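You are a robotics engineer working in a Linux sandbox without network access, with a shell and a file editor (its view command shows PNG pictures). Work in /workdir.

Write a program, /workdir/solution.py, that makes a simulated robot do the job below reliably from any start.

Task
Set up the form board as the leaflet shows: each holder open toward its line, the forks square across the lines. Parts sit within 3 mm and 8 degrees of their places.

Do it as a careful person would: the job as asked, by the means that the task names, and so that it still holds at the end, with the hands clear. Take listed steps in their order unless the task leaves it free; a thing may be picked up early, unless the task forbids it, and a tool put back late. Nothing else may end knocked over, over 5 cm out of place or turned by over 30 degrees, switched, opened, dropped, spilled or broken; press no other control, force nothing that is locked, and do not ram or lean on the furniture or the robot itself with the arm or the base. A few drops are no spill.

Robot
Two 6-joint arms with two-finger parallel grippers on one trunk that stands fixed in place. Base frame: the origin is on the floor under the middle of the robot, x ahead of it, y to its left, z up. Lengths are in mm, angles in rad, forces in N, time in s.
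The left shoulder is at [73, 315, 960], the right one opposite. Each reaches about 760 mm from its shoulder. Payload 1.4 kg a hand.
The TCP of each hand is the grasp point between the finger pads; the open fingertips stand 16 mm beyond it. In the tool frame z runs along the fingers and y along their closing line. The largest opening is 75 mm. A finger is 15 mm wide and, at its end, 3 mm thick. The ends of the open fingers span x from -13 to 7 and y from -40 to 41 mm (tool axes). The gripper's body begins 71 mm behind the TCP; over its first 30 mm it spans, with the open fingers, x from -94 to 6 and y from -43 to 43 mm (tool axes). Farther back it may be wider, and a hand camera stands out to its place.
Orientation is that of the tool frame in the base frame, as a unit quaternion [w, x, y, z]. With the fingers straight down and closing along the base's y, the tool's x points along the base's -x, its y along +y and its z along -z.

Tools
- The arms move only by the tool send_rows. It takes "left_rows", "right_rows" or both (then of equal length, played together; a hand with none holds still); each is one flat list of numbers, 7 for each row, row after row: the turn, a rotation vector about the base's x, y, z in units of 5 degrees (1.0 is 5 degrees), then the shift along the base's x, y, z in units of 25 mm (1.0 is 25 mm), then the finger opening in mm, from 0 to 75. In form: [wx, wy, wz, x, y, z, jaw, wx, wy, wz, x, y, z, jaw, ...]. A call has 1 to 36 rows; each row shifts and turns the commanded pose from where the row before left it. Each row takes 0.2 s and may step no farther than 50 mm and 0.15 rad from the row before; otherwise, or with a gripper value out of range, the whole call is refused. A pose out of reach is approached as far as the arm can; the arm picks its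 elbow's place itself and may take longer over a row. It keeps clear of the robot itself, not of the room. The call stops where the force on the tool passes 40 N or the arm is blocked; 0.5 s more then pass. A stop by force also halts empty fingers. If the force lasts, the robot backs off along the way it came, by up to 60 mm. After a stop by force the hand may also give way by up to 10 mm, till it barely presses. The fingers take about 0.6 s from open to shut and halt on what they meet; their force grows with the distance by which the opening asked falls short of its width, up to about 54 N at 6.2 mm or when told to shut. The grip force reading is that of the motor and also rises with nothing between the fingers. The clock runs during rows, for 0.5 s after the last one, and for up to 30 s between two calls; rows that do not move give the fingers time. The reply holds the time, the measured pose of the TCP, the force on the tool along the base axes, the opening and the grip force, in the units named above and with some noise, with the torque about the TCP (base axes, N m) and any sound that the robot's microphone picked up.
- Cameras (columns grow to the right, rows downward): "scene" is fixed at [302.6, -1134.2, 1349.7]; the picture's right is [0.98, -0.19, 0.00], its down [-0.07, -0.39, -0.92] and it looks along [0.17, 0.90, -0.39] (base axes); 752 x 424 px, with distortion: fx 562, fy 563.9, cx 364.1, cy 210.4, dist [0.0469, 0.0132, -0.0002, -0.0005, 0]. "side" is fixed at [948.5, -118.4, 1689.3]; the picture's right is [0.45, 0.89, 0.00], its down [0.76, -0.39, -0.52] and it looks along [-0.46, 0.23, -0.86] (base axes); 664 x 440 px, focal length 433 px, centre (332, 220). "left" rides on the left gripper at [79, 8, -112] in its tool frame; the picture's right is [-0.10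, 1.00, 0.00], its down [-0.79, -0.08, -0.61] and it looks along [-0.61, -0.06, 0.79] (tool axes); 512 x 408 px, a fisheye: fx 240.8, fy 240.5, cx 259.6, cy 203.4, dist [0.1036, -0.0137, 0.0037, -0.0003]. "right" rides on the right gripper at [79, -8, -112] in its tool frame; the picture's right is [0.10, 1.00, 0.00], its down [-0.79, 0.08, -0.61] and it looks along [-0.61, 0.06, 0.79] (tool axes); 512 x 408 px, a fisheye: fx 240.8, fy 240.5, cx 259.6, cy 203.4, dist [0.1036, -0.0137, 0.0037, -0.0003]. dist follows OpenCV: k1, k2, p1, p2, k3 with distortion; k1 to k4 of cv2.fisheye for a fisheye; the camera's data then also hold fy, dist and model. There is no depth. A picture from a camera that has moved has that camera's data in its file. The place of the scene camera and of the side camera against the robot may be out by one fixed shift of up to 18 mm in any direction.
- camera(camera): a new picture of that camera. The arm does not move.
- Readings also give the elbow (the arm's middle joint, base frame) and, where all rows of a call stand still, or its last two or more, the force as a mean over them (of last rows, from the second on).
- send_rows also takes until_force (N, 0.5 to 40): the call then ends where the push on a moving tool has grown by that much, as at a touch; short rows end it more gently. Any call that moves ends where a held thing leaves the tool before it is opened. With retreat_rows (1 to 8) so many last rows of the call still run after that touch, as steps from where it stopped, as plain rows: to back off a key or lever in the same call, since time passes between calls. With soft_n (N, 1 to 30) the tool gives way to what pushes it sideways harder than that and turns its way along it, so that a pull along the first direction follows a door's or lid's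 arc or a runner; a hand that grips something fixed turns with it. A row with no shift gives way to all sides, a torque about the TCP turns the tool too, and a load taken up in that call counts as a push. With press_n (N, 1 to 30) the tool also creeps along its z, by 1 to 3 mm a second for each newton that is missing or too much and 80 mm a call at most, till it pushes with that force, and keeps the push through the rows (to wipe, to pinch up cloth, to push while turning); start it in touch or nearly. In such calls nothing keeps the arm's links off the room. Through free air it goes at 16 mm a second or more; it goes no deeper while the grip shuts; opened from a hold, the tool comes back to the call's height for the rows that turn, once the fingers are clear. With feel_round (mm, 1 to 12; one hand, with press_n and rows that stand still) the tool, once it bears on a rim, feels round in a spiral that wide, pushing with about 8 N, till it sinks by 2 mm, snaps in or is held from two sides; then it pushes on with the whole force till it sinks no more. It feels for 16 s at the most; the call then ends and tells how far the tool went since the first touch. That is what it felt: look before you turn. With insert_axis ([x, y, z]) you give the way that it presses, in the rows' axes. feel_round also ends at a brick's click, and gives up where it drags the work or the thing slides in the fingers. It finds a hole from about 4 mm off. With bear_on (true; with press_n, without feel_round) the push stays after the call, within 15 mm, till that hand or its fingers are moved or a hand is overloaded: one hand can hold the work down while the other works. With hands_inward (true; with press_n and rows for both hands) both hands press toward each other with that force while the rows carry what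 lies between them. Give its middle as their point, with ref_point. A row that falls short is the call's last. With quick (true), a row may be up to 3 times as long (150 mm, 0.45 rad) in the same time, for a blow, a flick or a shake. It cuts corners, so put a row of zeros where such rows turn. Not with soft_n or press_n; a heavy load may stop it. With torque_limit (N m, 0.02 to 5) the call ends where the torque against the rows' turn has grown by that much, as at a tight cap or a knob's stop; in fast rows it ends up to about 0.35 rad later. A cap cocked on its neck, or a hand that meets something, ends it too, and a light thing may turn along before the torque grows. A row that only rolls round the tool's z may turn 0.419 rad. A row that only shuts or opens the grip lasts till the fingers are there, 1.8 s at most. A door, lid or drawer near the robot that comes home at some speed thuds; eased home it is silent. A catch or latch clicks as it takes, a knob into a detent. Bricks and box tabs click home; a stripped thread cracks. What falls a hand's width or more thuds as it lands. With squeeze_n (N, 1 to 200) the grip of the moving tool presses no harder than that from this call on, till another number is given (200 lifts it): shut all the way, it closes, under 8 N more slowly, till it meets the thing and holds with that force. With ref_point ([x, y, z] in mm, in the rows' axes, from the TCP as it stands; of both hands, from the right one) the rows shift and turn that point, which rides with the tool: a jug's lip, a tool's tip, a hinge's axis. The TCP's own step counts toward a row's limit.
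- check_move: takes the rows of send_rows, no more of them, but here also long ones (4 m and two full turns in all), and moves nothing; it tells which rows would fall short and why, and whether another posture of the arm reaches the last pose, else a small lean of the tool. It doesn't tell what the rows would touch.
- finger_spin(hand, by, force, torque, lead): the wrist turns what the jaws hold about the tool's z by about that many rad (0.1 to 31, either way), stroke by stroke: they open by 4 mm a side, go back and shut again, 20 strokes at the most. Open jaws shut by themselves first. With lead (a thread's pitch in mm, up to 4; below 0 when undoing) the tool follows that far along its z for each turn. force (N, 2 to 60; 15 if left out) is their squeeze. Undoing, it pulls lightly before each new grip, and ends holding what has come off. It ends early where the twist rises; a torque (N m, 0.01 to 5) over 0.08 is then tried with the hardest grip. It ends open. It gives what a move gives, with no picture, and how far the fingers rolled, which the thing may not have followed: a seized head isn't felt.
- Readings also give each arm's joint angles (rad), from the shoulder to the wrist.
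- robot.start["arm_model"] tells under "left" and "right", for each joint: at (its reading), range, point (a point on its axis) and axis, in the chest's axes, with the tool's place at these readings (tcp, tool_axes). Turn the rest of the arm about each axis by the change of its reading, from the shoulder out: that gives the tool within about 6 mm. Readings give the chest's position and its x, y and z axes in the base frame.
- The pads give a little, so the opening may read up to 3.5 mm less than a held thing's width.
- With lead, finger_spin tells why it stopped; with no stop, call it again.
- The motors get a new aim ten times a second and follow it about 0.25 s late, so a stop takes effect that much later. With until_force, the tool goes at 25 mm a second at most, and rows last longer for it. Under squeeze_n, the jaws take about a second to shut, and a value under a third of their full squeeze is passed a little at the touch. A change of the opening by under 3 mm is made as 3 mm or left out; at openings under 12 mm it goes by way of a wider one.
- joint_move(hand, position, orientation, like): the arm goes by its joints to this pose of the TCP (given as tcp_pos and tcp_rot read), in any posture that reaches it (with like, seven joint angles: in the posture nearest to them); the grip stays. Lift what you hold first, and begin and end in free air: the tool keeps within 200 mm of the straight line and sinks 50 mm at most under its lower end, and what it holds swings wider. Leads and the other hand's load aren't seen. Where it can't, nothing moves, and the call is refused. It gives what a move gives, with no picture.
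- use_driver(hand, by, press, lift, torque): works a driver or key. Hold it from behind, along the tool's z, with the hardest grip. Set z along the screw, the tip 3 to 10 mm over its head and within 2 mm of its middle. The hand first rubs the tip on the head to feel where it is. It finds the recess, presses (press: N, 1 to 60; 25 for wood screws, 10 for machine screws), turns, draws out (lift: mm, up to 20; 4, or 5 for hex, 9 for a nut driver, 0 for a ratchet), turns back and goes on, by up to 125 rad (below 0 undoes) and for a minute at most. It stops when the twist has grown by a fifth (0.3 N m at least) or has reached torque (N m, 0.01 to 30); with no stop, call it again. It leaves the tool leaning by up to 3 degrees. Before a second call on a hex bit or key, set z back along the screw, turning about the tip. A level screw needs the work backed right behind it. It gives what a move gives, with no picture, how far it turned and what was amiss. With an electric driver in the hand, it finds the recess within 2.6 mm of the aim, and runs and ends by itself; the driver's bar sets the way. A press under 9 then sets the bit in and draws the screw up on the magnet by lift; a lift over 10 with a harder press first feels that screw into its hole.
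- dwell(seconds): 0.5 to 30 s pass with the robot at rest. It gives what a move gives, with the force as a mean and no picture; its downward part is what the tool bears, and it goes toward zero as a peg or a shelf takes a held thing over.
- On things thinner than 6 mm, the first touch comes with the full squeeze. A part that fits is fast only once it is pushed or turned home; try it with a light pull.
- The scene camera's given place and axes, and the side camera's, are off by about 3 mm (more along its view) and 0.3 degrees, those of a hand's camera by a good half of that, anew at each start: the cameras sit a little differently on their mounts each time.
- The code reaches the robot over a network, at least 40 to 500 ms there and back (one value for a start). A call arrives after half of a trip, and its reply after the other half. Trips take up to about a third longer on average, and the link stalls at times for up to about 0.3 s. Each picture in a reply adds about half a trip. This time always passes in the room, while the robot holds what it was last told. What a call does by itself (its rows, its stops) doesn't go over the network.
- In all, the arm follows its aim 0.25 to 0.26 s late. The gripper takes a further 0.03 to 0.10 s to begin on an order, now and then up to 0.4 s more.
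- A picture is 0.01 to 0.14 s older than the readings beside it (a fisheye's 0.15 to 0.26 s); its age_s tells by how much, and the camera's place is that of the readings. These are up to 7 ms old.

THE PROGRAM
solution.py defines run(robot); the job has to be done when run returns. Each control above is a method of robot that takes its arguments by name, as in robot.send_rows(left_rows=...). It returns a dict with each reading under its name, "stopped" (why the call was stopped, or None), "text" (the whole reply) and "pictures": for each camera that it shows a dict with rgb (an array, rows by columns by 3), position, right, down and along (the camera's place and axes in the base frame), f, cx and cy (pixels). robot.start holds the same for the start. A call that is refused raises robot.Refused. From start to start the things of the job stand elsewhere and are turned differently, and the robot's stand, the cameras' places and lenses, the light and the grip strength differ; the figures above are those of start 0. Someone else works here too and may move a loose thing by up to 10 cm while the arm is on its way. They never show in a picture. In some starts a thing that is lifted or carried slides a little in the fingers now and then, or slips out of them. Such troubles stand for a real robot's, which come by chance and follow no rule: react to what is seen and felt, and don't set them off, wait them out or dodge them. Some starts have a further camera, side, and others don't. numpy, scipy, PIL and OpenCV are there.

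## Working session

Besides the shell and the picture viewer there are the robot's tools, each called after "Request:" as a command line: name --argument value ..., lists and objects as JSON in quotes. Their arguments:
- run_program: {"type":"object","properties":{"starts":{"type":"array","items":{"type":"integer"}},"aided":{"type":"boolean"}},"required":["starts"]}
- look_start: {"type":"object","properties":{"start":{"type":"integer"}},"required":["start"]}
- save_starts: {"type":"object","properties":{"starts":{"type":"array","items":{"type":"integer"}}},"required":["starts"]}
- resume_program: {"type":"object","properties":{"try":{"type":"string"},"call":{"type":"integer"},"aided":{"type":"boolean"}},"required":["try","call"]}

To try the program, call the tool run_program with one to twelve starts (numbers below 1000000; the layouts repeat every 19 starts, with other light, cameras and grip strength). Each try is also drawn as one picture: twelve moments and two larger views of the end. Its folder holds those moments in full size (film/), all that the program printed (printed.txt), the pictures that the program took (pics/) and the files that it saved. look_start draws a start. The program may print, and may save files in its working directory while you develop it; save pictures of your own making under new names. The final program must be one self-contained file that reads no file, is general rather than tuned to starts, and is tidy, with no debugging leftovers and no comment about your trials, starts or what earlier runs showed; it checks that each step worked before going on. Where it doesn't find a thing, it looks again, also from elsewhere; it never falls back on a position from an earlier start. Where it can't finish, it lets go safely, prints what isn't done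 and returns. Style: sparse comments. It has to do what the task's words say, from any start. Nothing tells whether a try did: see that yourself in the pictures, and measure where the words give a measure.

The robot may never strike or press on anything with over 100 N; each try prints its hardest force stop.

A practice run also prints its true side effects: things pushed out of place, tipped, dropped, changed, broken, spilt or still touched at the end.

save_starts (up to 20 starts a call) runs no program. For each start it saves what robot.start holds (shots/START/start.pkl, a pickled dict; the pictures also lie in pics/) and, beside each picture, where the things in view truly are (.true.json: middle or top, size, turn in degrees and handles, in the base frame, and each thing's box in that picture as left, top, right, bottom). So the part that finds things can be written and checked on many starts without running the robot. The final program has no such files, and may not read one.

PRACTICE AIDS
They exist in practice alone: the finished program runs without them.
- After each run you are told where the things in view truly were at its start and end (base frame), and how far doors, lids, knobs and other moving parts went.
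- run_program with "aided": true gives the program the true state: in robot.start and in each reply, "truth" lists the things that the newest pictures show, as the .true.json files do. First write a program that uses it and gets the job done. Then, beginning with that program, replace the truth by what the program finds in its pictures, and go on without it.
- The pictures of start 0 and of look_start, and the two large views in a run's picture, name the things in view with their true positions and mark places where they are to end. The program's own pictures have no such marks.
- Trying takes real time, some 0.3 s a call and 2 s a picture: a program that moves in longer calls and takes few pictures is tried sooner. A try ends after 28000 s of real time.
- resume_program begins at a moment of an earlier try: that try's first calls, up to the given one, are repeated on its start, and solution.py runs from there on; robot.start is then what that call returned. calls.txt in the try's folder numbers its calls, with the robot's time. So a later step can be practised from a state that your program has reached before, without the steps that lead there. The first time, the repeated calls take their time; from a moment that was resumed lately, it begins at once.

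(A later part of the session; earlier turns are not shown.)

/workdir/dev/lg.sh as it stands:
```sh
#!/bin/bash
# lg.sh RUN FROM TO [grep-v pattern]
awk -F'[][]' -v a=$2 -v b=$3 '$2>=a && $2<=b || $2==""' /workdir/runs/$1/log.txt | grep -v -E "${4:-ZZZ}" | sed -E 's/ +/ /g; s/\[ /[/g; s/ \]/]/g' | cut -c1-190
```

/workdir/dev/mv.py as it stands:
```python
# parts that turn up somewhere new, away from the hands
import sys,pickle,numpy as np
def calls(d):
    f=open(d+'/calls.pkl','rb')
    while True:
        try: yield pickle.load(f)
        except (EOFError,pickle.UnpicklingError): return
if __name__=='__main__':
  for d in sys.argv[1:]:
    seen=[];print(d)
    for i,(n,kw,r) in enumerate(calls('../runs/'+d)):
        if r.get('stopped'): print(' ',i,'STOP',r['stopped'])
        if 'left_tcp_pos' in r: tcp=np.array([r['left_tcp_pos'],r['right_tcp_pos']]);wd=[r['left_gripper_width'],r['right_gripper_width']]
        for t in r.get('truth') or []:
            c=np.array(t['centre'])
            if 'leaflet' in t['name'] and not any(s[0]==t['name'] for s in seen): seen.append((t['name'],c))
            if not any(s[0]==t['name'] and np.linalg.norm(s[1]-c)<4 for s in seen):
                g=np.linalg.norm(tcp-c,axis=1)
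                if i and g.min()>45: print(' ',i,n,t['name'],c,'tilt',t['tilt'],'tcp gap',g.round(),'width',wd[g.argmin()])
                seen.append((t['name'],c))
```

Request:
run_program --starts '[30,33,41,46,50,53]' --aided true

```text
start 30: the program ran to its end; ended at 1122 s after 430 calls; force stops 0; side effects: none; picture: runs/013_start30/film.png
truly, at the start (base frame, mm): clip nest middle [454.0, 416.0, 762.0], turned -32.0 degrees; clip nest middle [370.0, 150.0, 762.0], turned -167.0 degrees; guide post middle [531.0, 419.0, 776.0], turned 56.0 degrees; guide post middle [422.0, 364.0, 776.0], turned 169.0 degrees; guide post middle [510.0, 208.0, 776.0], turned -47.0 degrees; guide post middle [382.0, 251.0, 776.0], turned 98.0 degrees; routing fork middle [585.0, 312.0, 783.0], turned -90.0 degrees; routing fork middle [585.0, 258.0, 783.0], turned -90.0 degrees; routing fork middle [635.0, 312.0, 783.0], turned -90.0 degrees; routing fork middle [635.0, 258.0, 783.0], turned -90.0 degrees; routing fork middle [685.0, 312.0, 783.0], turned -90.0 degrees; connector holder middle [381.0, -306.0, 762.0], turned 53.0 degrees; connector holder middle [510.0, -317.0, 763.0], turned -23.0 degrees; connector holder middle [761.0, -109.0, 758.0], turned -97.0 degrees; connector holder middle [377.0, -222.0, 758.0], turned -36.0 degrees
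truly, at the end (base frame, mm): clip nest middle [470.0, -198.0, 768.0], turned -45.0 degrees; clip nest middle [560.0, -28.0, 768.0], turned -174.0 degrees; guide post middle [533.0, -62.0, 782.0], turned -82.0 degrees; guide post middle [585.0, 44.0, 782.0], turned 77.0 degrees; guide post middle [505.0, -111.0, 782.0], turned -100.0 degrees; guide post middle [589.0, -158.0, 782.0], turned 87.0 degrees; routing fork middle [595.0, -205.0, 783.0], turned -45.0 degrees; routing fork middle [626.0, 20.0, 783.0], turned 2.0 degrees; routing fork middle [560.0, 90.0, 783.0], turned -91.0 degrees; routing fork middle [560.0, -125.0, 783.0], turned -90.0 degrees; routing fork middle [470.0, -155.0, 783.0], turned -89.0 degrees; connector holder middle [560.0, 151.0, 768.0], turned 90.0 degrees; connector holder middle [678.0, 20.0, 768.0], turned 0.0 degrees; connector holder middle [761.0, -109.0, 758.0], turned -97.0 degrees; connector holder middle [640.0, -250.0, 768.0], turned -45.0 degrees
Not done: the yellow holder at (-90, -202) on the board
calls 430 clock 1121.6 cpu 203

start 33: the program ran to its end; ended at 1396 s after 548 calls; force stops 0; side effects: none; picture: runs/013_start33/film.png
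truly, at the start (base frame, mm): clip nest middle [531.0, 312.0, 753.0], turned 20.0 degrees; clip nest middle [469.0, 312.0, 753.0], turned 90.0 degrees; guide post middle [720.0, 443.0, 776.0], turned -142.0 degrees; guide post middle [341.0, 175.0, 776.0], turned -32.0 degrees; guide post middle [410.0, 310.0, 767.0], turned -93.0 degrees; guide post middle [532.0, 551.0, 776.0], turned -22.0 degrees; routing fork middle [535.0, 412.0, 783.0], turned -90.0 degrees; routing fork middle [535.0, 358.0, 783.0], turned -90.0 degrees; routing fork middle [585.0, 412.0, 783.0], turned -90.0 degrees; routing fork middle [585.0, 358.0, 783.0], turned -90.0 degrees; routing fork middle [635.0, 412.0, 783.0], turned -90.0 degrees; connector holder middle [572.0, -218.0, 767.0], turned -121.0 degrees; connector holder middle [453.0, -414.0, 762.0], turned 144.0 degrees; connector holder middle [737.0, -281.0, 762.0], turned 135.0 degrees; connector holder middle [474.0, -346.0, 762.0], turned -90.0 degrees
truly, at the end (base frame, mm): clip nest middle [420.0, -98.0, 768.0], turned -130.0 degrees; clip nest middle [510.0, 72.0, 768.0], turned 120.0 degrees; guide post middle [455.0, -11.0, 782.0], turned -91.0 degrees; guide post middle [539.0, -57.0, 782.0], turned -58.0 degrees; guide post middle [483.0, 38.0, 782.0], turned 30.0 degrees; guide post middle [535.0, 144.0, 782.0], turned -67.0 degrees; routing fork middle [545.0, -105.0, 783.0], turned 135.0 degrees; routing fork middle [576.0, 120.0, 783.0], turned 179.0 degrees; routing fork middle [510.0, -25.0, 783.0], turned -90.0 degrees; routing fork middle [510.0, 190.0, 783.0], turned -90.0 degrees; routing fork middle [420.0, -55.0, 783.0], turned -90.0 degrees; connector holder middle [510.0, 250.0, 768.0],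 turned 90.0 degrees; connector holder middle [628.0, 120.0, 768.0], turned 0.0 degrees; connector holder middle [420.0, -152.0, 768.0], turned -90.0 degrees; connector holder middle [590.0, -150.0, 768.0], turned -45.0 degrees
calls 548 clock 1396.3 cpu 233

start 41: the program ran to its end; ended at 835 s after 335 calls; force stops 0; side effects: none; picture: runs/013_start41/film.png
truly, at the start (base frame, mm): clip nest middle [714.0, 158.0, 762.0], turned 51.0 degrees; clip nest middle [744.0, 338.0, 762.0], turned -105.0 degrees; guide post middle [279.0, 144.0, 776.0], turned 62.0 degrees; guide post middle [351.0, 450.0, 777.0], turned 137.0 degrees; guide post middle [670.0, 231.0, 776.0], turned -15.0 degrees; guide post middle [444.0, 223.0, 760.0], turned -23.0 degrees; routing fork middle [485.0, 312.0, 783.0], turned -90.0 degrees; routing fork middle [485.0, 258.0, 783.0], turned -90.0 degrees; routing fork middle [535.0, 312.0, 783.0], turned -90.0 degrees; routing fork middle [535.0, 258.0, 783.0], turned -90.0 degrees; routing fork middle [585.0, 312.0, 783.0], turned -90.0 degrees; connector holder middle [477.0, -308.0, 758.0], turned -1.0 degrees; connector holder middle [301.0, -313.0, 758.0], turned -172.0 degrees; connector holder middle [288.0, -448.0, 762.0], turned 60.0 degrees; connector holder middle [377.0, -491.0, 762.0], turned -26.0 degrees
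truly, at the end (base frame, mm): clip nest middle [370.0, -198.0, 768.0], turned 4.0 degrees; clip nest middle [460.0, -28.0, 768.0], turned -74.0 degrees; guide post middle [489.0, -158.0, 782.0], turned 11.0 degrees; guide post middle [485.0, 44.0, 782.0], turned -78.0 degrees; guide post middle [433.0, -62.0, 782.0], turned -21.0 degrees; guide post middle [405.0, -111.0, 782.0], turned -99.0 degrees; routing fork middle [526.0, 20.0, 783.0], turned 0.0 degrees; routing fork middle [460.0, 90.0, 783.0], turned -90.0 degrees; routing fork middle [460.0, -125.0, 783.0], turned -90.0 degrees; routing fork middle [495.0, -205.0, 783.0], turned -45.0 degrees; routing fork middle [370.0, -155.0, 783.0], turned -89.0 degrees; connector holder middle [460.0, 150.0, 768.0], turned 90.0 degrees; connector holder middle [578.0, 20.0, 768.0], turned 0.0 degrees; connector holder middle [370.0, -252.0, 768.0], turned -90.0 degrees; connector holder middle [540.0, -250.0, 768.0], turned -45.0 degrees
calls 335 clock 835.0 cpu 128

start 46: the program ran to its end; ended at 917 s after 351 calls; force stops 0; side effects: none; picture: runs/013_start46/film.png
truly, at the start (base frame, mm): clip nest middle [270.0, 357.0, 752.0], turned 60.0 degrees; clip nest middle [462.0, 210.0, 762.0], turned 157.0 degrees; guide post middle [546.0, 209.0, 776.0], turned 25.0 degrees; guide post middle [594.0, 343.0, 780.0], turned 175.0 degrees; guide post middle [336.0, 211.0, 777.0], turned -75.0 degrees; guide post middle [663.0, 186.0, 776.0], turned 157.0 degrees; routing fork middle [485.0, 312.0, 783.0], turned -90.0 degrees; routing fork middle [485.0, 258.0, 783.0], turned -90.0 degrees; routing fork middle [535.0, 312.0, 783.0], turned -90.0 degrees; routing fork middle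 [535.0, 258.0, 783.0], turned -90.0 degrees; routing fork middle [585.0, 312.0, 783.0], turned -90.0 degrees; connector holder middle [616.0, -437.0, 762.0], turned -3.0 degrees; connector holder middle [387.0, -309.0, 768.0], turned 35.0 degrees; connector holder middle [458.0, -459.0, 762.0], turned -178.0 degrees; connector holder middle [510.0, -310.0, 767.0], turned 78.0 degrees
truly, at the end (base frame, mm): clip nest middle [370.0, -198.0, 768.0], turned -151.0 degrees; clip nest middle [460.0, -28.0, 768.0], turned 162.0 degrees; guide post middle [485.0, 44.0, 782.0], turned -148.0 degrees; guide post middle [433.0, -62.0, 782.0], turned -160.0 degrees; guide post middle [489.0, -158.0, 782.0], turned -157.0 degrees; guide post middle [405.0, -111.0, 782.0], turned 126.0 degrees; routing fork middle [460.0, 90.0, 783.0], turned -90.0 degrees; routing fork middle [526.0, 20.0, 783.0], turned 0.0 degrees; routing fork middle [460.0, -125.0, 783.0], turned -90.0 degrees; routing fork middle [495.0, -205.0, 783.0], turned -46.0 degrees; routing fork middle [370.0, -155.0, 783.0], turned -90.0 degrees; connector holder middle [460.0, 150.0, 768.0], turned 91.0 degrees; connector holder middle [578.0, 20.0, 768.0], turned 0.0 degrees; connector holder middle [370.0, -252.0, 768.0], turned -89.0 degrees; connector holder middle [540.0, -250.0, 768.0], turned -45.0 degrees
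calls 351 clock 916.7 cpu 152

start 50: the program ran to its end; ended at 843 s after 324 calls; force stops 0; side effects: none; picture: runs/013_start50/film.png
truly, at the start (base frame, mm): clip nest middle [537.0, 412.0, 762.0], turned 71.0 degrees; clip nest middle [495.0, 220.0, 762.0], turned -46.0 degrees; guide post middle [360.0, 390.0, 749.0], turned -97.0 degrees; guide post middle [436.0, 429.0, 776.0], turned 26.0 degrees; guide post middle [191.0, 199.0, 776.0], turned -176.0 degrees; guide post middle [360.0, 441.0, 776.0], turned 117.0 degrees; routing fork middle [385.0, 312.0, 783.0], turned -90.0 degrees; routing fork middle [385.0, 258.0, 783.0], turned -90.0 degrees; routing fork middle [435.0, 312.0, 783.0], turned -90.0 degrees; routing fork middle [435.0, 258.0, 783.0], turned -90.0 degrees; routing fork middle [485.0, 312.0, 783.0], turned -90.0 degrees; connector holder middle [475.0, -308.0, 758.0], turned -180.0 degrees; connector holder middle [560.0, -402.0, 762.0], turned -31.0 degrees; connector holder middle [367.0, -474.0, 762.0], turned 3.0 degrees; connector holder middle [237.0, -458.0, 762.0], turned 29.0 degrees
truly, at the end (base frame, mm): clip nest middle [360.0, -28.0, 768.0], turned -33.0 degrees; clip nest middle [270.0, -198.0, 768.0], turned -32.0 degrees; guide post middle [305.0, -111.0, 782.0], turned -58.0 degrees; guide post middle [333.0, -62.0, 782.0], turned 89.0 degrees; guide post middle [389.0, -158.0, 782.0], turned -4.0 degrees; guide post middle [385.0, 44.0, 782.0], turned 29.0 degrees; routing fork middle [360.0, -125.0, 783.0], turned -90.0 degrees; routing fork middle [395.0, -205.0, 783.0], turned -46.0 degrees; routing fork middle [270.0, -155.0, 783.0], turned 90.0 degrees; routing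 fork middle [426.0, 20.0, 783.0], turned -180.0 degrees; routing fork middle [360.0, 90.0, 783.0], turned -91.0 degrees; connector holder middle [360.0, 150.0, 768.0], turned 90.0 degrees; connector holder middle [478.0, 20.0, 768.0], turned 0.0 degrees; connector holder middle [270.0, -252.0, 768.0], turned -90.0 degrees; connector holder middle [440.0, -250.0, 768.0], turned -45.0 degrees
calls 324 clock 843.3 cpu 115

start 53: the program ran to its end; ended at 2497 s after 1063 calls; force stops 0; side effects: none; picture: runs/013_start53/film.png
truly, at the start (base frame, mm): clip nest middle [294.0, 299.0, 762.0], turned 109.0 degrees; clip nest middle [561.0, 313.0, 762.0], turned -52.0 degrees; guide post middle [500.0, 304.0, 776.0], turned -170.0 degrees; guide post middle [627.0, -140.0, 777.0], turned -111.0 degrees; guide post middle [678.0, 39.0, 776.0], turned -110.0 degrees; guide post middle [403.0, 291.0, 776.0], turned 34.0 degrees; routing fork middle [485.0, 212.0, 783.0], turned -90.0 degrees; routing fork middle [485.0, 158.0, 783.0], turned -90.0 degrees; routing fork middle [535.0, 212.0, 783.0], turned -90.0 degrees; routing fork middle [535.0, 158.0, 783.0], turned -90.0 degrees; routing fork middle [585.0, 212.0, 783.0], turned -90.0 degrees; connector holder middle [356.0, -409.0, 758.0], turned 179.0 degrees; connector holder middle [282.0, -389.0, 758.0], turned -17.0 degrees; connector holder middle [562.0, -537.0, 762.0], turned 59.0 degrees; connector holder middle [288.0, -230.0, 765.0], turned -170.0 degrees
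truly, at the end (base frame, mm): clip nest middle [460.0, -128.0, 768.0], turned 105.0 degrees; clip nest middle [370.0, -298.0, 768.0], turned -26.0 degrees; guide post middle [485.0, -56.0, 782.0], turned 179.0 degrees; guide post middle [489.0, -258.0, 782.0], turned -148.0 degrees; guide post middle [405.0, -211.0, 782.0], turned -142.0 degrees; guide post middle [433.0, -162.0, 782.0], turned 40.0 degrees; routing fork middle [526.0, -80.0, 783.0], turned 0.0 degrees; routing fork middle [385.0, -115.0, 783.0], turned -60.0 degrees; routing fork middle [460.0, -10.0, 783.0], turned -90.0 degrees; routing fork middle [460.0, -225.0, 783.0], turned -90.0 degrees; routing fork middle [495.0, -305.0, 783.0], turned 135.0 degrees; connector holder middle [460.0, 50.0, 768.0], turned 90.0 degrees; connector holder middle [578.0, -80.0, 768.0], turned 0.0 degrees; connector holder middle [370.0, -352.0, 768.0], turned -90.0 degrees; connector holder middle [540.0, -350.0, 768.0], turned -45.0 degrees
Not done: the black fork at (-90, -105) on the board
calls 1063 clock 2497.1 cpu 563
```

```bash
cd /workdir; grep -E "===|TROUBLE|no way|no room|replanned|stock" runs/013_start53/log.txt | sed -E 's/ +/ /g; s/\[ /[/g; s/ \]/]/g' | cut -c1-170 | head -70
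```

```text
[36] stock 14 {'black': 1} open 15 leaflet [258. -11.] views 18
[42] === red [-104 -261 0] tilt 39 right cost 6.4 tool tilt 9 grasp at [0. 0. 7.] dir [-0. -0.5 -0.9] y [1. -0. 0.] RELAY [-96. 205. 14.] t 124 cpu 37
[60] === red [-96 202 25] tilt 0 right cost 0.6 tool tilt 30 grasp at [-9. 0. 16.] dir [-0.5 0. -0.9] y [-0. -1. 0.] DIRECT [0. 200. 0.] t 165 cpu 42
[77] === blue [-178 -240 1] tilt 42 right cost 7.0 tool tilt 5 grasp at [0. 13. 12.] dir [0. 0.6 -0.8] y [-1. 0. 0.] RELAY [52. -114. 14.] t 198 cpu 45
[94] === blue [52 -113 25] tilt 0 right cost 0.6 tool tilt 30 grasp at [9. 0. 16.] dir [-0.5 0. -0.9] y [-0. -1. 0.] DIRECT [118. 70. 0.] t 234 cpu 49
[111] === yellow [101 -386 6] tilt 0 right cost 6.1 tool tilt 30 grasp at [0. 13. 7.] dir [0. 0.5 -0.9] y [-1. 0. 0.] RELAY [-67. -31. 14.] t 267 cpu 51
[130] === yellow [-69 -30 25] tilt 0 right cost 5.2 tool tilt 0 grasp at [0. 13. 12.] dir [0. 0. -1.] y [-1. 0. 0.] RELAY [-90. -202. 0.] t 301 cpu 56
[136] TROUBLE Stopped('stopped in row 6 (right hand): the held thing left the tool; the commanded pose is now the measured one')
[138] === yellow [-51 -38 20] tilt 42 right cost 5.6 tool tilt 42 grasp at [0. 13. 12.] dir [0. 0. -1.] y [-1. 0. 0.] RELAY [-90. -202. 0.] t 316 cpu 59
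[155] === yellow [-89 -202 11] tilt 0 right cost 0.2 tool tilt 0 grasp at [-9. 0. 16.] dir [0. 0. -1.] y [-0. -1. 0.] DIRECT [-90. -202. 0.] t 349 cpu 62
[172] === green [-172 -80 8] tilt 13 right cost 2.5 tool tilt 18 grasp at [0. -13. 12.] dir [-0. -0.1 -1.] y [1. -0. 0.] DIRECT [80. -200. 0.] t 384 cpu 65
[187] === white [-167 449 8] tilt 0 left cost 0.7 tool tilt 30 grasp at [0. 0. 17.] dir [0.5 0. -0.9] y [0. 1. 0.] DIRECT [0. 22. 0.] t 415 cpu 69
[204] === white [101 462 8] tilt 0 left cost 1.6 tool tilt 53 grasp at [0. 0. 17.] dir [0.8 0. -0.6] y [0. 1. 0.] DIRECT [-90. -148. 0.] t 454 cpu 72
[220] === orange [166 10 22] tilt 0 right cost 2.9 tool tilt 37 grasp at [0. 0. 32.] dir [0.6 0. -0.8] y [0. 1. 0.] DIRECT [29. -108. 0.] t 490 cpu 77
[237] === orange [40 453 22] tilt 0 left cost 1.1 tool tilt 30 grasp at [0. 0. 24.] dir [-0.5 0. -0.9] y [0. 1. 0.] DIRECT [25. 94. 0.] t 530 cpu 81
[255] === orange [-56 440 22] tilt 0 left cost 2.9 tool tilt 37 grasp at [0. 0. 32.] dir [0.6 0. -0.8] y [0. 1. 0.] DIRECT [-27. -12. 0.] t 569 cpu 85
[271] === orange [216 188 22] tilt 0 left cost 3.4 tool tilt 52 grasp at [0. 0. 32.] dir [0.8 0. -0.6] y [0. 1. 0.] DIRECT [-55. -61. 0.] t 606 cpu 91
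[288] === black [24 361 8] tilt 0 left cost 5.1 tool tilt 45 grasp at [0. 0. 57.] dir [0. 0.7 -0.7] y [-1. 0. 0.] DIRECT [66. 70. 0.] t 642 cpu 97
[303] === black [66 70 10] tilt 0 right cost 2.5 tool tilt 37 grasp at [5. 0. 12.] dir [-0.6 0. -0.8] y [0. 1. 0.] DIRECT [66. 70. 0.] t 679 cpu 103
[312] no way to the place [inf]
[312] replanned [-75. 35. 0.] 6.190684711895375
[322] === black [-74 35 8] tilt 0 right cost 1.6 tool tilt 0 grasp at [5. 0. 12.] dir [0. 0. -1.] y [0. 1. 0.] DIRECT [66. 70. 0.] t 728 cpu 110
[338] === black [124 361 8] tilt 0 left cost 8.1 tool tilt 15 grasp at [-5. 0. 12.] dir [0.3 0. -1.] y [0. 1. 0.] RELAY [-75. 35. 0.] t 765 cpu 116
[356] === black [-75 34 9] tilt 0 right cost 2.3 tool tilt 22 grasp at [-5. 0. 12.] dir [0.4 0. -0.9] y [0. 1. 0.] DIRECT [35. -155. 0.] t 807 cpu 121
[374] === black [74 361 8] tilt 0 left cost 2.3 tool tilt 15 grasp at [5. 0. 12.] dir [0.3 0. -1.] y [0. 1. 0.] DIRECT [0. 140. 0.] t 858 cpu 133
[392] === black [24 307 8] tilt 0 left cost 10.3 tool tilt 22 grasp at [0. 0. 57.] dir [0. 0.4 -0.9] y [-1. 0. 0.] RELAY [-75. 35. 0.] t 902 cpu 141
[416] === black [-79 7 7] tilt 90 right cost 8.1 tool tilt 57 grasp at [0. 0. 57.] dir [-0. -0.4 -0.9] y [-1. 0. 0.] DIRECT [0. -75. 0.] t 966 cpu 157
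[427] === black [-79 6 7] tilt 82 right cost 6.7 tool tilt 52 grasp at [0. 0. 57.] dir [-0. -0.5 -0.9] y [-1. 0. 0.] DIRECT [0. -75. 0.] t 995 cpu 165
[439] === black [75 308 7] tilt 0 right cost 9.6 tool tilt 68 grasp at [0. 0. 57.] dir [0. 0.9 -0.4] y [-1. 0. 0.] DIRECT [0. -75. 0.] t 1024 cpu 173
[454] === black [-85 2 8] tilt 91 right cost 11.1 tool tilt 40 grasp at [0. 0. 57.] dir [-0. -0.6 -0.8] y [-1. 0. 0.] DIRECT [-90. -105. 0.] t 1060 cpu 180
[465] === black [-89 8 6] tilt 93 right cost 12.9 tool tilt 41 grasp at [0. 0. 57.] dir [-0. -0.6 -0.8] y [-1. 0. 0.] RELAY [-75. 35. 0.] t 1089 cpu 191
[476] === NO STEP black [([-89, 10, 6], 2)]
[480] === black [-89 9 7] tilt 90 right cost 11.9 tool tilt 22 grasp at [0. 0. 57.] dir [-0. -0.8 -0.6] y [-1. 0. 0.] RELAY [-75. 35. 0.] t 1125 cpu 203
[493] === black [-89 10 7] tilt 94 left cost 11.9 tool tilt 25 grasp at [0. 0. 57.] dir [0. 0.8 -0.6] y [-1. 0. 0.] RELAY [-75. 35. 0.] t 1151 cpu 211
[502] no way to the place [inf]
[502] replanned [-75. 35. 0.] 5.6322968944040195
[510] === black [0 -74 8] tilt 0 right cost 1.5 tool tilt 0 grasp at [0. 0. 12.] dir [0. 0. -1.] y [0. 1. 0.] DIRECT [-90. -105. 0.] t 1199 cpu 220
[513] no room at tool pose [inf]
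[513] === black [-74 35 8] tilt 0 right cost 5.8 tool tilt 0 grasp at [-5. 0. 12.] dir [0. 0. -1.] y [0. 1. 0.] RELAY [-75. 35. 0.] t 1212 cpu 228
[528] === black [-75 34 8] tilt 0 right cost 6.1 tool tilt 0 grasp at [0. 0. 12.] dir [0. 0. -1.] y [0. 1. 0.] RELAY [-75. 35. 0.] t 1255 cpu 238
[541] === black [-74 34 8] tilt 0 right cost 5.9 tool tilt 0 grasp at [0. 0. 12.] dir [0. 0. -1.] y [0. 1. 0.] RELAY [-75. 35. 0.] t 1284 cpu 245
[562] === black [-74 35 8] tilt 0 right cost 6.0 tool tilt 0 grasp at [0. 0. 12.] dir [0. 0. -1.] y [0. 1. 0.] RELAY [-75. 35. 0.] t 1332 cpu 254
[576] === black [-74 34 8] tilt 0 right cost 6.0 tool tilt 0 grasp at [0. 0. 12.] dir [0. 0. -1.] y [0. 1. 0.] RELAY [-75. 35. 0.] t 1363 cpu 263
[589] === black [-75 34 8] tilt 0 right cost 5.9 tool tilt 0 grasp at [0. 0. 12.] dir [0. 0. -1.] y [0. 1. 0.] RELAY [-75. 35. 0.] t 1394 cpu 270
[604] === black [-74 34 8] tilt 0 right cost 6.0 tool tilt 0 grasp at [0. 0. 12.] dir [0. 0. -1.] y [0. 1. 0.] RELAY [-75. 35. 0.] t 1426 cpu 277
[620] === black [-75 35 8] tilt 0 right cost 6.0 tool tilt 0 grasp at [0. 0. 12.] dir [0. 0. -1.] y [0. 1. 0.] RELAY [-75. 35. 0.] t 1460 cpu 287
[641] stock 15 {} open 1 leaflet [258. -11.] views 45
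[641] === black [-75 35 8] tilt 0 right cost 6.1 tool tilt 0 grasp at [0. 0. 12.] dir [0. 0. -1.] y [0. 1. 0.] RELAY [-75. 35. 0.] t 1516 cpu 314
[657] === black [-75 35 8] tilt 0 right cost 6.0 tool tilt 0 grasp at [0. 0. 12.] dir [0. 0. -1.] y [0. 1. 0.] RELAY [-75. 35. 0.] t 1562 cpu 322
[666] replanned [-75. 35. 0.] 5.468997825991471
[675] replanned [-75. 35. 0.] 5.090582401679709
[682] === black [-74 35 8] tilt 0 right cost 5.9 tool tilt 0 grasp at [-5. 0. 12.] dir [0. 0. -1.] y [0. 1. 0.] RELAY [-75. 35. 0.] t 1618 cpu 336
[696] === black [-74 34 8] tilt 0 right cost 5.9 tool tilt 0 grasp at [0. 0. 12.] dir [0. 0. -1.] y [0. 1. 0.] RELAY [-75. 35. 0.] t 1649 cpu 343
[710] === black [-75 35 8] tilt 0 right cost 5.8 tool tilt 0 grasp at [0. 0. 12.] dir [0. 0. -1.] y [0. 1. 0.] RELAY [-75. 35. 0.] t 1683 cpu 352
[723] === black [-74 34 8] tilt 0 right cost 5.9 tool tilt 0 grasp at [0. 0. 12.] dir [0. 0. -1.] y [0. 1. 0.] RELAY [-75. 35. 0.] t 1714 cpu 362
[738] === black [-75 35 8] tilt 0 right cost 5.9 tool tilt 0 grasp at [0. 0. 12.] dir [0. 0. -1.] y [0. 1. 0.] RELAY [-75. 35. 0.] t 1747 cpu 369
[751] === black [-75 34 7] tilt 0 right cost 6.1 tool tilt 0 grasp at [0. 0. 12.] dir [0. 0. -1.] y [0. 1. 0.] RELAY [-75. 35. 0.] t 1776 cpu 377
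[766] === black [-75 35 8] tilt 0 right cost 6.1 tool tilt 0 grasp at [0. 0. 12.] dir [0. 0. -1.] y [0. 1. 0.] RELAY [-75. 35. 0.] t 1811 cpu 387
[781] === black [-75 34 7] tilt 0 right cost 6.2 tool tilt 0 grasp at [0. 0. 12.] dir [0. 0. -1.] y [0. 1. 0.] RELAY [-75. 35. 0.] t 1844 cpu 395
[794] === black [-74 35 8] tilt 0 right cost 5.8 tool tilt 0 grasp at [0. 0. 12.] dir [0. 0. -1.] y [0. 1. 0.] RELAY [-75. 35. 0.] t 1875 cpu 403
[807] === black [-75 34 8] tilt 0 right cost 6.0 tool tilt 0 grasp at [0. 0. 12.] dir [0. 0. -1.] y [0. 1. 0.] RELAY [-75. 35. 0.] t 1905 cpu 410
[821] === black [-75 35 8] tilt 0 right cost 6.0 tool tilt 0 grasp at [0. 0. 12.] dir [0. 0. -1.] y [0. 1. 0.] RELAY [-75. 35. 0.] t 1936 cpu 418
[835] === black [-74 35 7] tilt 0 right cost 6.1 tool tilt 0 grasp at [0. 0. 12.] dir [0. 0. -1.] y [0. 1. 0.] RELAY [-75. 35. 0.] t 1967 cpu 426
[854] stock 15 {} open 1 leaflet [258. -11.] views 45
[854] === black [-75 35 8] tilt 0 right cost 6.1 tool tilt 0 grasp at [0. 0. 12.] dir [0. 0. -1.] y [0. 1. 0.] RELAY [-75. 35. 0.] t 2016 cpu 455
[868] === black [-74 35 8] tilt 0 right cost 5.9 tool tilt 0 grasp at [0. 0. 12.] dir [0. 0. -1.] y [0. 1. 0.] RELAY [-75. 35. 0.] t 2064 cpu 462
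[882] === black [-75 35 8] tilt 0 right cost 6.0 tool tilt 0 grasp at [0. 0. 12.] dir [0. 0. -1.] y [0. 1. 0.] RELAY [-75. 35. 0.] t 2095 cpu 469
[896] === black [-74 34 8] tilt 0 right cost 5.9 tool tilt 0 grasp at [0. 0. 12.] dir [0. 0. -1.] y [0. 1. 0.] RELAY [-75. 35. 0.] t 2125 cpu 477
[910] === black [-75 35 8] tilt 0 right cost 6.0 tool tilt 0 grasp at [0. 0. 12.] dir [0. 0. -1.] y [0. 1. 0.] RELAY [-75. 35. 0.] t 2157 cpu 484
[924] === black [-74 34 8] tilt 0 right cost 5.9 tool tilt 0 grasp at [0. 0. 12.] dir [0. 0. -1.] y [0. 1. 0.] RELAY [-75. 35. 0.] t 2186 cpu 490
```

```bash
cd /workdir && grep -E "===|TROUBLE|no way|no room|replanned|stock|yellow" runs/013_start30/log.txt | sed -E 's/ +/ /g; s/\[ /[/g; s/ \]/]/g' | cut -c1-170 | head -50; cd dev; python3 mv.py 013_start30 013_start33 013_start41 013_start46 013_start50 013_start53 | grep -v -E "harness|coil|bin"
```

```text
[34] stock 15 {} open 15 leaflet [233. 29.] views 17
[34] yellow [206.4 -60.8 -3.5] tilt 86 yaw 86.0 [0.76 0.61 0.24 0.05]
[39] inspected yellow [204.5 -60. -2.3] tilt 88 yaw 82.1 [0.91 0.67 0.33 0.01] err [-0.6 -0.4 -0.4] tilt 88/90 dyaw -0.9 
[39] === red [-178 -255 5] tilt 0 left cost 9.5 tool tilt 53 grasp at [0. -13. 12.] dir [0. 0.8 -0.6] y [-1. 0. 0.] RELAY [-47. 155. 14.] t 116 cpu 34
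[58] === red [-47 154 25] tilt 0 left cost 0.8 tool tilt 22 grasp at [-9. 0. 16.] dir [0.4 0. -0.9] y [0. 1. 0.] DIRECT [0. 200. 0.] t 161 cpu 40
[72] === blue [-49 -265 6] tilt 26 right cost 10.9 tool tilt 8 grasp at [0. 13. 12.] dir [-0. -0.5 -0.9] y [1. -0. 0.] RELAY [-103. 150. 14.] t 190 cpu 43
[83] replanned [-7.32 -96.13 14.] 10.436554039920267
[94] === blue [-4 -92 25] tilt 0 left cost 4.9 tool tilt 53 grasp at [9. 0. 16.] dir [-0.8 0. -0.6] y [-0. -1. 0.] DIRECT [118. 70. 0.] t 239 cpu 48
[112] === green [-184 -174 1] tilt 42 right cost 4.8 tool tilt 12 grasp at [0. -13. 12.] dir [0. 0.5 -0.9] y [1. -0. 0.] CLEAR [-27. -437. -8.] t 279 cpu 52
[130] === NO STEP yellow [([204, -59, -2], 0)]
[134] inspected yellow [203.7 -61.1 -1.1] tilt 82 yaw -95.0 [0.92 0.66 0.35 0.02] err [6.9 -2.5 0.3] tilt 82/90 dyaw -178.0 
[134] === NO STEP yellow [([203, -61, -1], 0)]
[138] inspected yellow [203.6 -59.9 -0.7] tilt 82 yaw 85.6 [0.91 0.65 0.27 0.02] err [6.7 -1.2 0.7] tilt 82/90 dyaw 2.6 
[138] === green [-27 -433 1] tilt 43 right cost 6.8 tool tilt 43 grasp at [0. -13. 12.] dir [0. 0. -1.] y [1. -0. 0.] RELAY [-90. -202. 0.] t 337 cpu 59
[151] === green [-90 -202 11] tilt 0 right cost 1.5 tool tilt 37 grasp at [9. 0. 16.] dir [-0.6 0. -0.8] y [-0. -1. 0.] DIRECT [80. -200. 0.] t 367 cpu 62
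[166] === white [-189 199 8] tilt 0 right cost 0.7 tool tilt 30 grasp at [0. 0. 17.] dir [0.5 0. -0.9] y [0. 1. 0.] DIRECT [0. 22. 0.] t 397 cpu 64
[181] === white [-105 465 8] tilt 0 left cost 1.2 tool tilt 45 grasp at [0. 0. 17.] dir [0.7 0. -0.7] y [0. 1. 0.] DIRECT [-90. -148. 0.] t 429 cpu 67
[198] === orange [-178 300 22] tilt 0 right cost 3.2 tool tilt 45 grasp at [0. 0. 16.] dir [0.7 0. -0.7] y [0. 1. 0.] DIRECT [29. -108. 0.] t 469 cpu 71
[214] === orange [-137 413 22] tilt 0 left cost 1.5 tool tilt 30 grasp at [0. 0. 24.] dir [-0.5 0. -0.9] y [0. 1. 0.] DIRECT [25. 94. 0.] t 513 cpu 75
[228] === orange [-29 468 22] tilt 0 left cost 2.9 tool tilt 37 grasp at [0. 0. 32.] dir [0.6 0. -0.8] y [0. 1. 0.] DIRECT [-27. -12. 0.] t 552 cpu 79
[242] === orange [-49 257 22] tilt 0 left cost 1.6 tool tilt 37 grasp at [0. 0. 24.] dir [-0.6 0. -0.8] y [0. 1. 0.] DIRECT [-55. -61. 0.] t 590 cpu 83
[258] === black [24 308 9] tilt 0 left cost 9.8 tool tilt 22 grasp at [-5. 0. 12.] dir [0.4 0. -0.9] y [0. 1. 0.] RELAY [-75. 35. 0.] t 626 cpu 89
[272] === black [-74 34 8] tilt 0 left cost 4.5 tool tilt 52 grasp at [0. 0. 57.] dir [0. 0.8 -0.6] y [-1. 0. 0.] DIRECT [66. 70. 0.] t 663 cpu 95
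[287] === black [24 362 9] tilt 0 left cost 8.2 tool tilt 23 grasp at [0. 0. 12.] dir [0.4 0. -0.9] y [0. 1. 0.] RELAY [-75. 35. 0.] t 699 cpu 100
[302] === black [-74 34 8] tilt 0 right cost 2.5 tool tilt 23 grasp at [-5. 0. 12.] dir [0.4 0. -0.9] y [0. 1. 0.] DIRECT [35. -155. 0.] t 733 cpu 105
[319] === black [75 362 8] tilt 0 left cost 2.6 tool tilt 30 grasp at [-5. 0. 12.] dir [0.5 0. -0.9] y [0. 1. 0.] DIRECT [0. 140. 0.] t 776 cpu 110
[335] === black [75 308 8] tilt 0 left cost 8.5 tool tilt 30 grasp at [-5. 0. 12.] dir [0.5 0. -0.9] y [0. 1. 0.] RELAY [-75. 35. 0.] t 814 cpu 114
[348] === black [-74 34 9] tilt 0 right cost 2.3 tool tilt 23 grasp at [-5. 0. 12.] dir [0.4 0. -0.9] y [0. 1. 0.] DIRECT [0. -75. 0.] t 845 cpu 119
[364] === black [124 362 8] tilt 0 left cost 3.3 tool tilt 45 grasp at [-5. 0. 12.] dir [0.7 0. -0.7] y [0. 1. 0.] DIRECT [-90. -105. 0.] t 889 cpu 128
[394] stock 15 {} open 1 leaflet [233. 29.] views 45
[394] yellow [203.6 -59.9 -0.7] tilt 82 yaw 85.6 [0.91 0.65 0.27 0.02]
[394] === NO STEP yellow [([203, -59, 0], 0)]
[398] inspected yellow [203.1 -61.4 -0.6] tilt 82 yaw -96.0 [0.95 0.69 0.35 0.02] err [6.2 -2.9 0.9] tilt 82/90 dyaw -179.0 
[398] === NO STEP yellow [([203, -61, 0], 0)]
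[402] inspected yellow [204. -60.2 -1.9] tilt 88 yaw 82.6 [0.97 0.71 0.34 0.04] err [-1.1 -0.7 -0.] tilt 88/90 dyaw -0.4 
[411] stock 15 {} open 1 leaflet [233. 29.] views 45
[411] yellow [204. -60.2 -1.9] tilt 88 yaw 82.6 [0.97 0.71 0.34 0.04]
[411] === NO STEP yellow [([204, -60, -1], 0)]
[416] inspected yellow [204.1 -60.4 -1.8] tilt 88 yaw 83.1 [1.02 0.76 0.35 0.08] err [-1. -0.9 0.1] tilt 88/90 dyaw 0.1 
[416] === NO STEP yellow [([204, -60, -1], 0)]
[420] inspected yellow [204.1 -60.9 -1.4] tilt 83 yaw -99.3 [0.91 0.69 0.31 0.] err [7.2 -2.6 0.] tilt 83/90 dyaw 177.7 
[429] stock 15 {} open 1 leaflet [233. 29.] views 45
[429] yellow [204.1 -60.9 -1.4] tilt 83 yaw -99.3 [0.91 0.69 0.31 0.]
013_start30
  280 send_rows routing fork [624.  23. 817.] tilt 1 tcp gap [ 45. 711.] width 26.0
  282 send_rows routing fork [625.  22. 799.] tilt 1 tcp gap [ 45. 716.] width 26.0
013_start33
  331 send_rows clip nest [442. 259. 772.] tilt 90 tcp gap [ 54. 869.] width 36.7
013_start41
013_start46
  255 send_rows routing fork [525.  21. 815.] tilt 1 tcp gap [ 47. 666.] width 26.1
  257 send_rows routing fork [523.  20. 799.] tilt 1 tcp gap [ 47. 669.] width 26.1
  259 send_rows routing fork [526.  19. 784.] tilt 1 tcp gap [ 47. 674.] width 26.1
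013_start50
  263 send_rows routing fork [ 392. -204.  816.] tilt 2 tcp gap [ 53. 423.] width 26.1
  265 send_rows routing fork [ 390. -204.  798.] tilt 1 tcp gap [ 52. 430.] width 26.1
  267 send_rows routing fork [ 394. -205.  784.] tilt 1 tcp gap [ 52. 438.] width 26.1
013_start53
  136 STOP stopped in row 6 (right hand): the held thing left the tool; the commanded pose is now the measured one
  136 send_rows connector holder [ 410. -190.  778.] tilt 42 tcp gap [796.  57.] width 0.0
  212 send_rows clip nest [ 365. -296.  792.] tilt 1 tcp gap [ 50. 356.] width 22.7
  214 send_rows clip nest [ 369. -295.  784.] tilt 0 tcp gap [ 48. 363.] width 22.7
  217 send_rows clip nest [ 370. -298.  768.] tilt 0 tcp gap [ 50. 371.] width 22.7
  296 send_rows routing fork [485. 213. 816.] tilt 2 tcp gap [ 46. 828.] width 26.0
  297 send_rows routing fork [527. -79. 817.] tilt 2 tcp gap [ 60. 582.] width 26.0
  299 send_rows routing fork [526. -79. 800.] tilt 1 tcp gap [ 60. 587.] width 26.0
  300 send_rows routing fork [526. -80. 784.] tilt 1 tcp gap [ 60. 592.] width 26.0
  400 send_rows routing fork [484. 158. 846.] tilt 1 tcp gap [ 50. 768.] width 26.0
  403 send_rows routing fork [ 385. -108.  812.] tilt 10 tcp gap [ 61. 506.] width 26.0
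  405 send_rows routing fork [ 384. -107.  808.] tilt 10 tcp gap [ 61. 508.] width 26.0
  406 send_rows routing fork [ 386. -111.  797.] tilt 10 tcp gap [ 61. 509.] width 26.0
  409 send_rows routing fork [ 373. -155.  767.] tilt 90 tcp gap [ 85. 481.] width 44.0
  500 send_rows routing fork [ 357. -141.  767.] tilt 90 tcp gap [ 66. 490.] width 26.0
  502 send_rows routing fork [ 357. -141.  791.] tilt 90 tcp gap [ 64. 480.] width 26.0
  503 send_rows routing fork [ 381. -112.  816.] tilt 5 tcp gap [ 68. 501.] width 26.0
```

View /workdir/runs/013_start30/film.png

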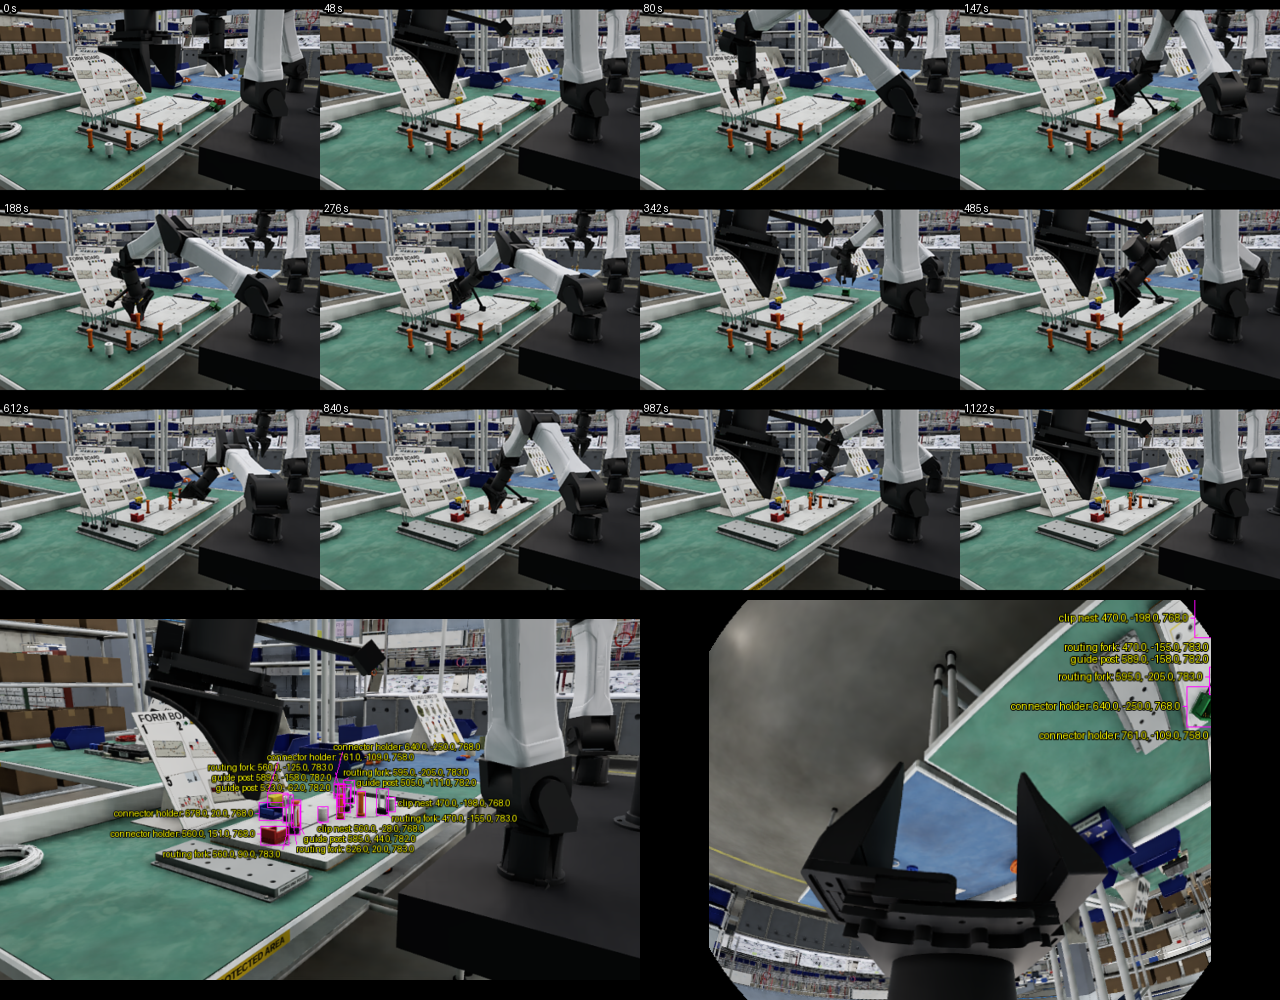

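```bash
cd /workdir && dev/lg.sh 013_start53 288 312 "review"; echo; dev/lg.sh 013_start53 392 456 "review"
```

```text
[288] released orange [-54.8 -60.9 27.] tilt 0 yaw -2.3 [0.96 0.86 0.31 0.25] err [0.2 0.1 -1.4] tilt 0/0 dyaw 0.0 SITS
[288] === black [24 361 8] tilt 0 left cost 5.1 tool tilt 45 grasp at [0. 0. 57.] dir [0. 0.7 -0.7] y [-1. 0. 0.] DIRECT [66. 70. 0.] t 642 cpu 97
[290] before pick black [25.3 362.1 9.3] tilt 0 yaw 179.4 [0.42 0.23 0.31 0.25] err [0.3 0.1 1.9] tilt 0/0 dyaw -0.6 
[293] at grasp [-0.11 0.01 0.14 0.06 0.6 -0.76] opening 41
[294] gripped 26.0 of 29.6
[295] hold gripped w 26.0 stay [0.2 -0.1 -0.1] alt [1.7 0.3 -1.8] gain -0.01 of 0.70 err [-0.3 -0.2 1.1] tilt 0/1 dyaw -0.2
[298] hold carried w 26.0 stay [-0. -0.1 -0.1] alt [-0.6 -0.3 0.2] gain -0.01 of -0.30 noreg err [-0.5 -0.9 1.1] tilt 0/2 dyaw -0.1
[299] over [0.1 0.4 3.72]
[300] down [1.76 1.8 1.25] [2. -3.9 1.2]
[303] released black [66.1 70.8 10.4] tilt 0 yaw 90.0 [0.58 0.5 0.15 0.25] err [0.1 0.8 3.] tilt 0/0 dyaw -0.0 
[303] === black [66 70 10] tilt 0 right cost 2.5 tool tilt 37 grasp at [5. 0. 12.] dir [-0.6 0. -0.8] y [0. 1. 0.] DIRECT [66. 70. 0.] t 679 cpu 103
[306] before pick black [66.6 70.3 9.8] tilt 0 yaw 90.2 [0.59 0.45 0.22 0.25] err [0.6 0.3 2.4] tilt 0/0 dyaw 0.2 SITS
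[309] at grasp [0.06 -0.13 -0.1 -0.76 -0.4 0.31] opening 36
[310] gripped 13.0 of 13.6
[311] hold gripped w 13.0 stay [0. 0.3 0.] alt [-4.8 -1.8 -1.4] gain 0.13 of 0.15 err [0.4 0.3 1.7] tilt 0/0 dyaw -0.2
[312] no way to the place [inf]
[312] replanned [-75. 35. 0.] 6.190684711895375

[392] released black [0.2 139.7 9.1] tilt 0 yaw -0.4 [0.61 0.35 0.39 0.25] err [0.1 -0.2 1.6] tilt 0/0 dyaw -0.4 SITS
[392] === black [24 307 8] tilt 0 left cost 10.3 tool tilt 22 grasp at [0. 0. 57.] dir [0. 0.4 -0.9] y [-1. 0. 0.] RELAY [-75. 35. 0.] t 902 cpu 141
[394] before pick black [25. 308.1 9.1] tilt 0 yaw 1.1 [0.74 0.69 0.35 0.25] err [-0. 0.1 1.7] tilt 0/0 dyaw 1.1 
[397] at grasp [0.36 -0.01 -0.34 -0.2 -2.21 -0.83] opening 41
[398] gripped 26.0 of 29.6
[399] hold gripped w 26.0 stay [0.1 0. 0.2] alt [0.2 -0.2 1.2] gain 0.12 of 0.72 err [-1.2 0. 1.5] tilt 0/2 dyaw 1.1
[402] hold carried w 26.0 SLID [-9.7 -3.7 11.7] alt [-9.7 -3.7 11.7] gain 0.13 of 1.18 err [-0.3 -5.9 -8.5] tilt 9/2 dyaw 1.7
[405] over [-1.67 2.33 1.69]
[406] down [2.01 -0.79 4.13] [5.8 -6.4 2.9]
[407] pushed [4.29 -5.03 4.79] [6.6 -7.7 3.2]
[408] hold missed w 26.0 stay [0.1 0.2 -0.1] alt [0.1 0.5 -0.6] gain -0.03 of 1.03 err [0.2 -4.6 -8.9] tilt 1/9 dyaw 0.7
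[411] released black [-78.6 9.1 9.7] tilt 97 yaw 145.7 [1.3 1.06 0.29 0.25] err [-0.6 1.6 0.6] tilt 97/90 dyaw -26.3 
[416] inspected black [-79. 7.2 7.1] tilt 90 yaw 143.9 [1.3 1.08 0.3 0.25] err [-1.2 -0.4 0.2] tilt 90/90 dyaw -28.1 
[416] === black [-79 7 7] tilt 90 right cost 8.1 tool tilt 57 grasp at [0. 0. 57.] dir [-0. -0.4 -0.9] y [-1. 0. 0.] DIRECT [0. -75. 0.] t 966 cpu 157
[418] before pick black [-78.9 6.9 7.] tilt 89 yaw 144.8 [1.11 0.91 0.32 0.25] err [-0.9 -0.8 0.4] tilt 89/90 dyaw -27.2 
[419] at grasp [0.35 -0.06 0.07 -0.22 -0.78 0.19] opening 51
[420] gripped 0.0 of 29.6
[423] released black [-80.8 4.3 7.1] tilt 91 yaw 136.1 [1.03 0.76 0.31 0.25] err [-0.6 -3.9 -0.1] tilt 91/90 dyaw -17.9 
[427] inspected black [-79.9 6.2 7.5] tilt 82 yaw 130.6 [1.32 1.06 0.33 0.25] err [-0.6 -0.8 2.7] tilt 82/90 dyaw -23.4 
[427] === black [-79 6 7] tilt 82 right cost 6.7 tool tilt 52 grasp at [0. 0. 57.] dir [-0. -0.5 -0.9] y [-1. 0. 0.] DIRECT [0. -75. 0.] t 995 cpu 165
[429] before pick black [-80. 6. 7.8] tilt 80 yaw 130.7 [1.14 0.91 0.33 0.25] err [-0.6 -1. 3.5] tilt 80/90 dyaw -23.3 
[431] at grasp [0.09 0. 0.05 -1.06 0.77 -0.51] opening 52
[432] gripped 0.0 of 29.6
[435] released black [-86.7 1.4 7.2] tilt 91 yaw 133.8 [1.01 0.71 0.35 0.25] err [-2. -2.4 -0.1] tilt 91/90 dyaw -22.2 
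[439] inspected black [-85.7 2.5 8.2] tilt 91 yaw 128.6 [1.43 1.14 0.35 0.25] err [-1.8 -0.2 1.] tilt 91/90 dyaw -27.4 
[439] === black [75 308 7] tilt 0 right cost 9.6 tool tilt 68 grasp at [0. 0. 57.] dir [0. 0.9 -0.4] y [-1. 0. 0.] DIRECT [0. -75. 0.] t 1024 cpu 173
[441] before pick black [75.4 308. 9.1] tilt 0 yaw 179.3 [1.03 0.84 0.37 0.25] err [0.4 -0. 1.7] tilt 0/0 dyaw -0.7 
[444] at grasp [-0.08 0.35 0.51 2.72 1.51 0.19] opening 52
[445] gripped 26.0 of 29.6
[446] hold gripped w 26.0 stay [-0.6 0.2 0.2] alt [-4.6 -0.4 3.7] gain 0.02 of 0.65 noreg err [-1.2 0.1 1.3] tilt 1/1 dyaw -0.6
[449] hold carried w 26.0 stay [-0.1 0.3 0.1] alt [-1.5 0.6 1.6] gain 0.02 of -0.12 noreg err [-1. 0.2 1.1] tilt 0/1 dyaw -0.5
[450] over [-1.02 -0.48 2.16]
[451] down [-0.52 1.05 1.39] [2.6 -1.9 3.9]
[454] released black [0.3 -75. 8.9] tilt 0 yaw 3.0 [0.81 0.72 0.14 0.25] err [0.3 0. 1.5] tilt 0/0 dyaw 3.0 SITS
[454] === black [-85 2 8] tilt 91 right cost 11.1 tool tilt 40 grasp at [0. 0. 57.] dir [-0. -0.6 -0.8] y [-1. 0. 0.] DIRECT [-90. -105. 0.] t 1060 cpu 180
[456] before pick black [-85.2 2.8 7.] tilt 92 yaw 128.2 [1.19 0.92 0.32 0.25] err [-1.4 0.2 -0.4] tilt 92/90 dyaw -27.8 
```

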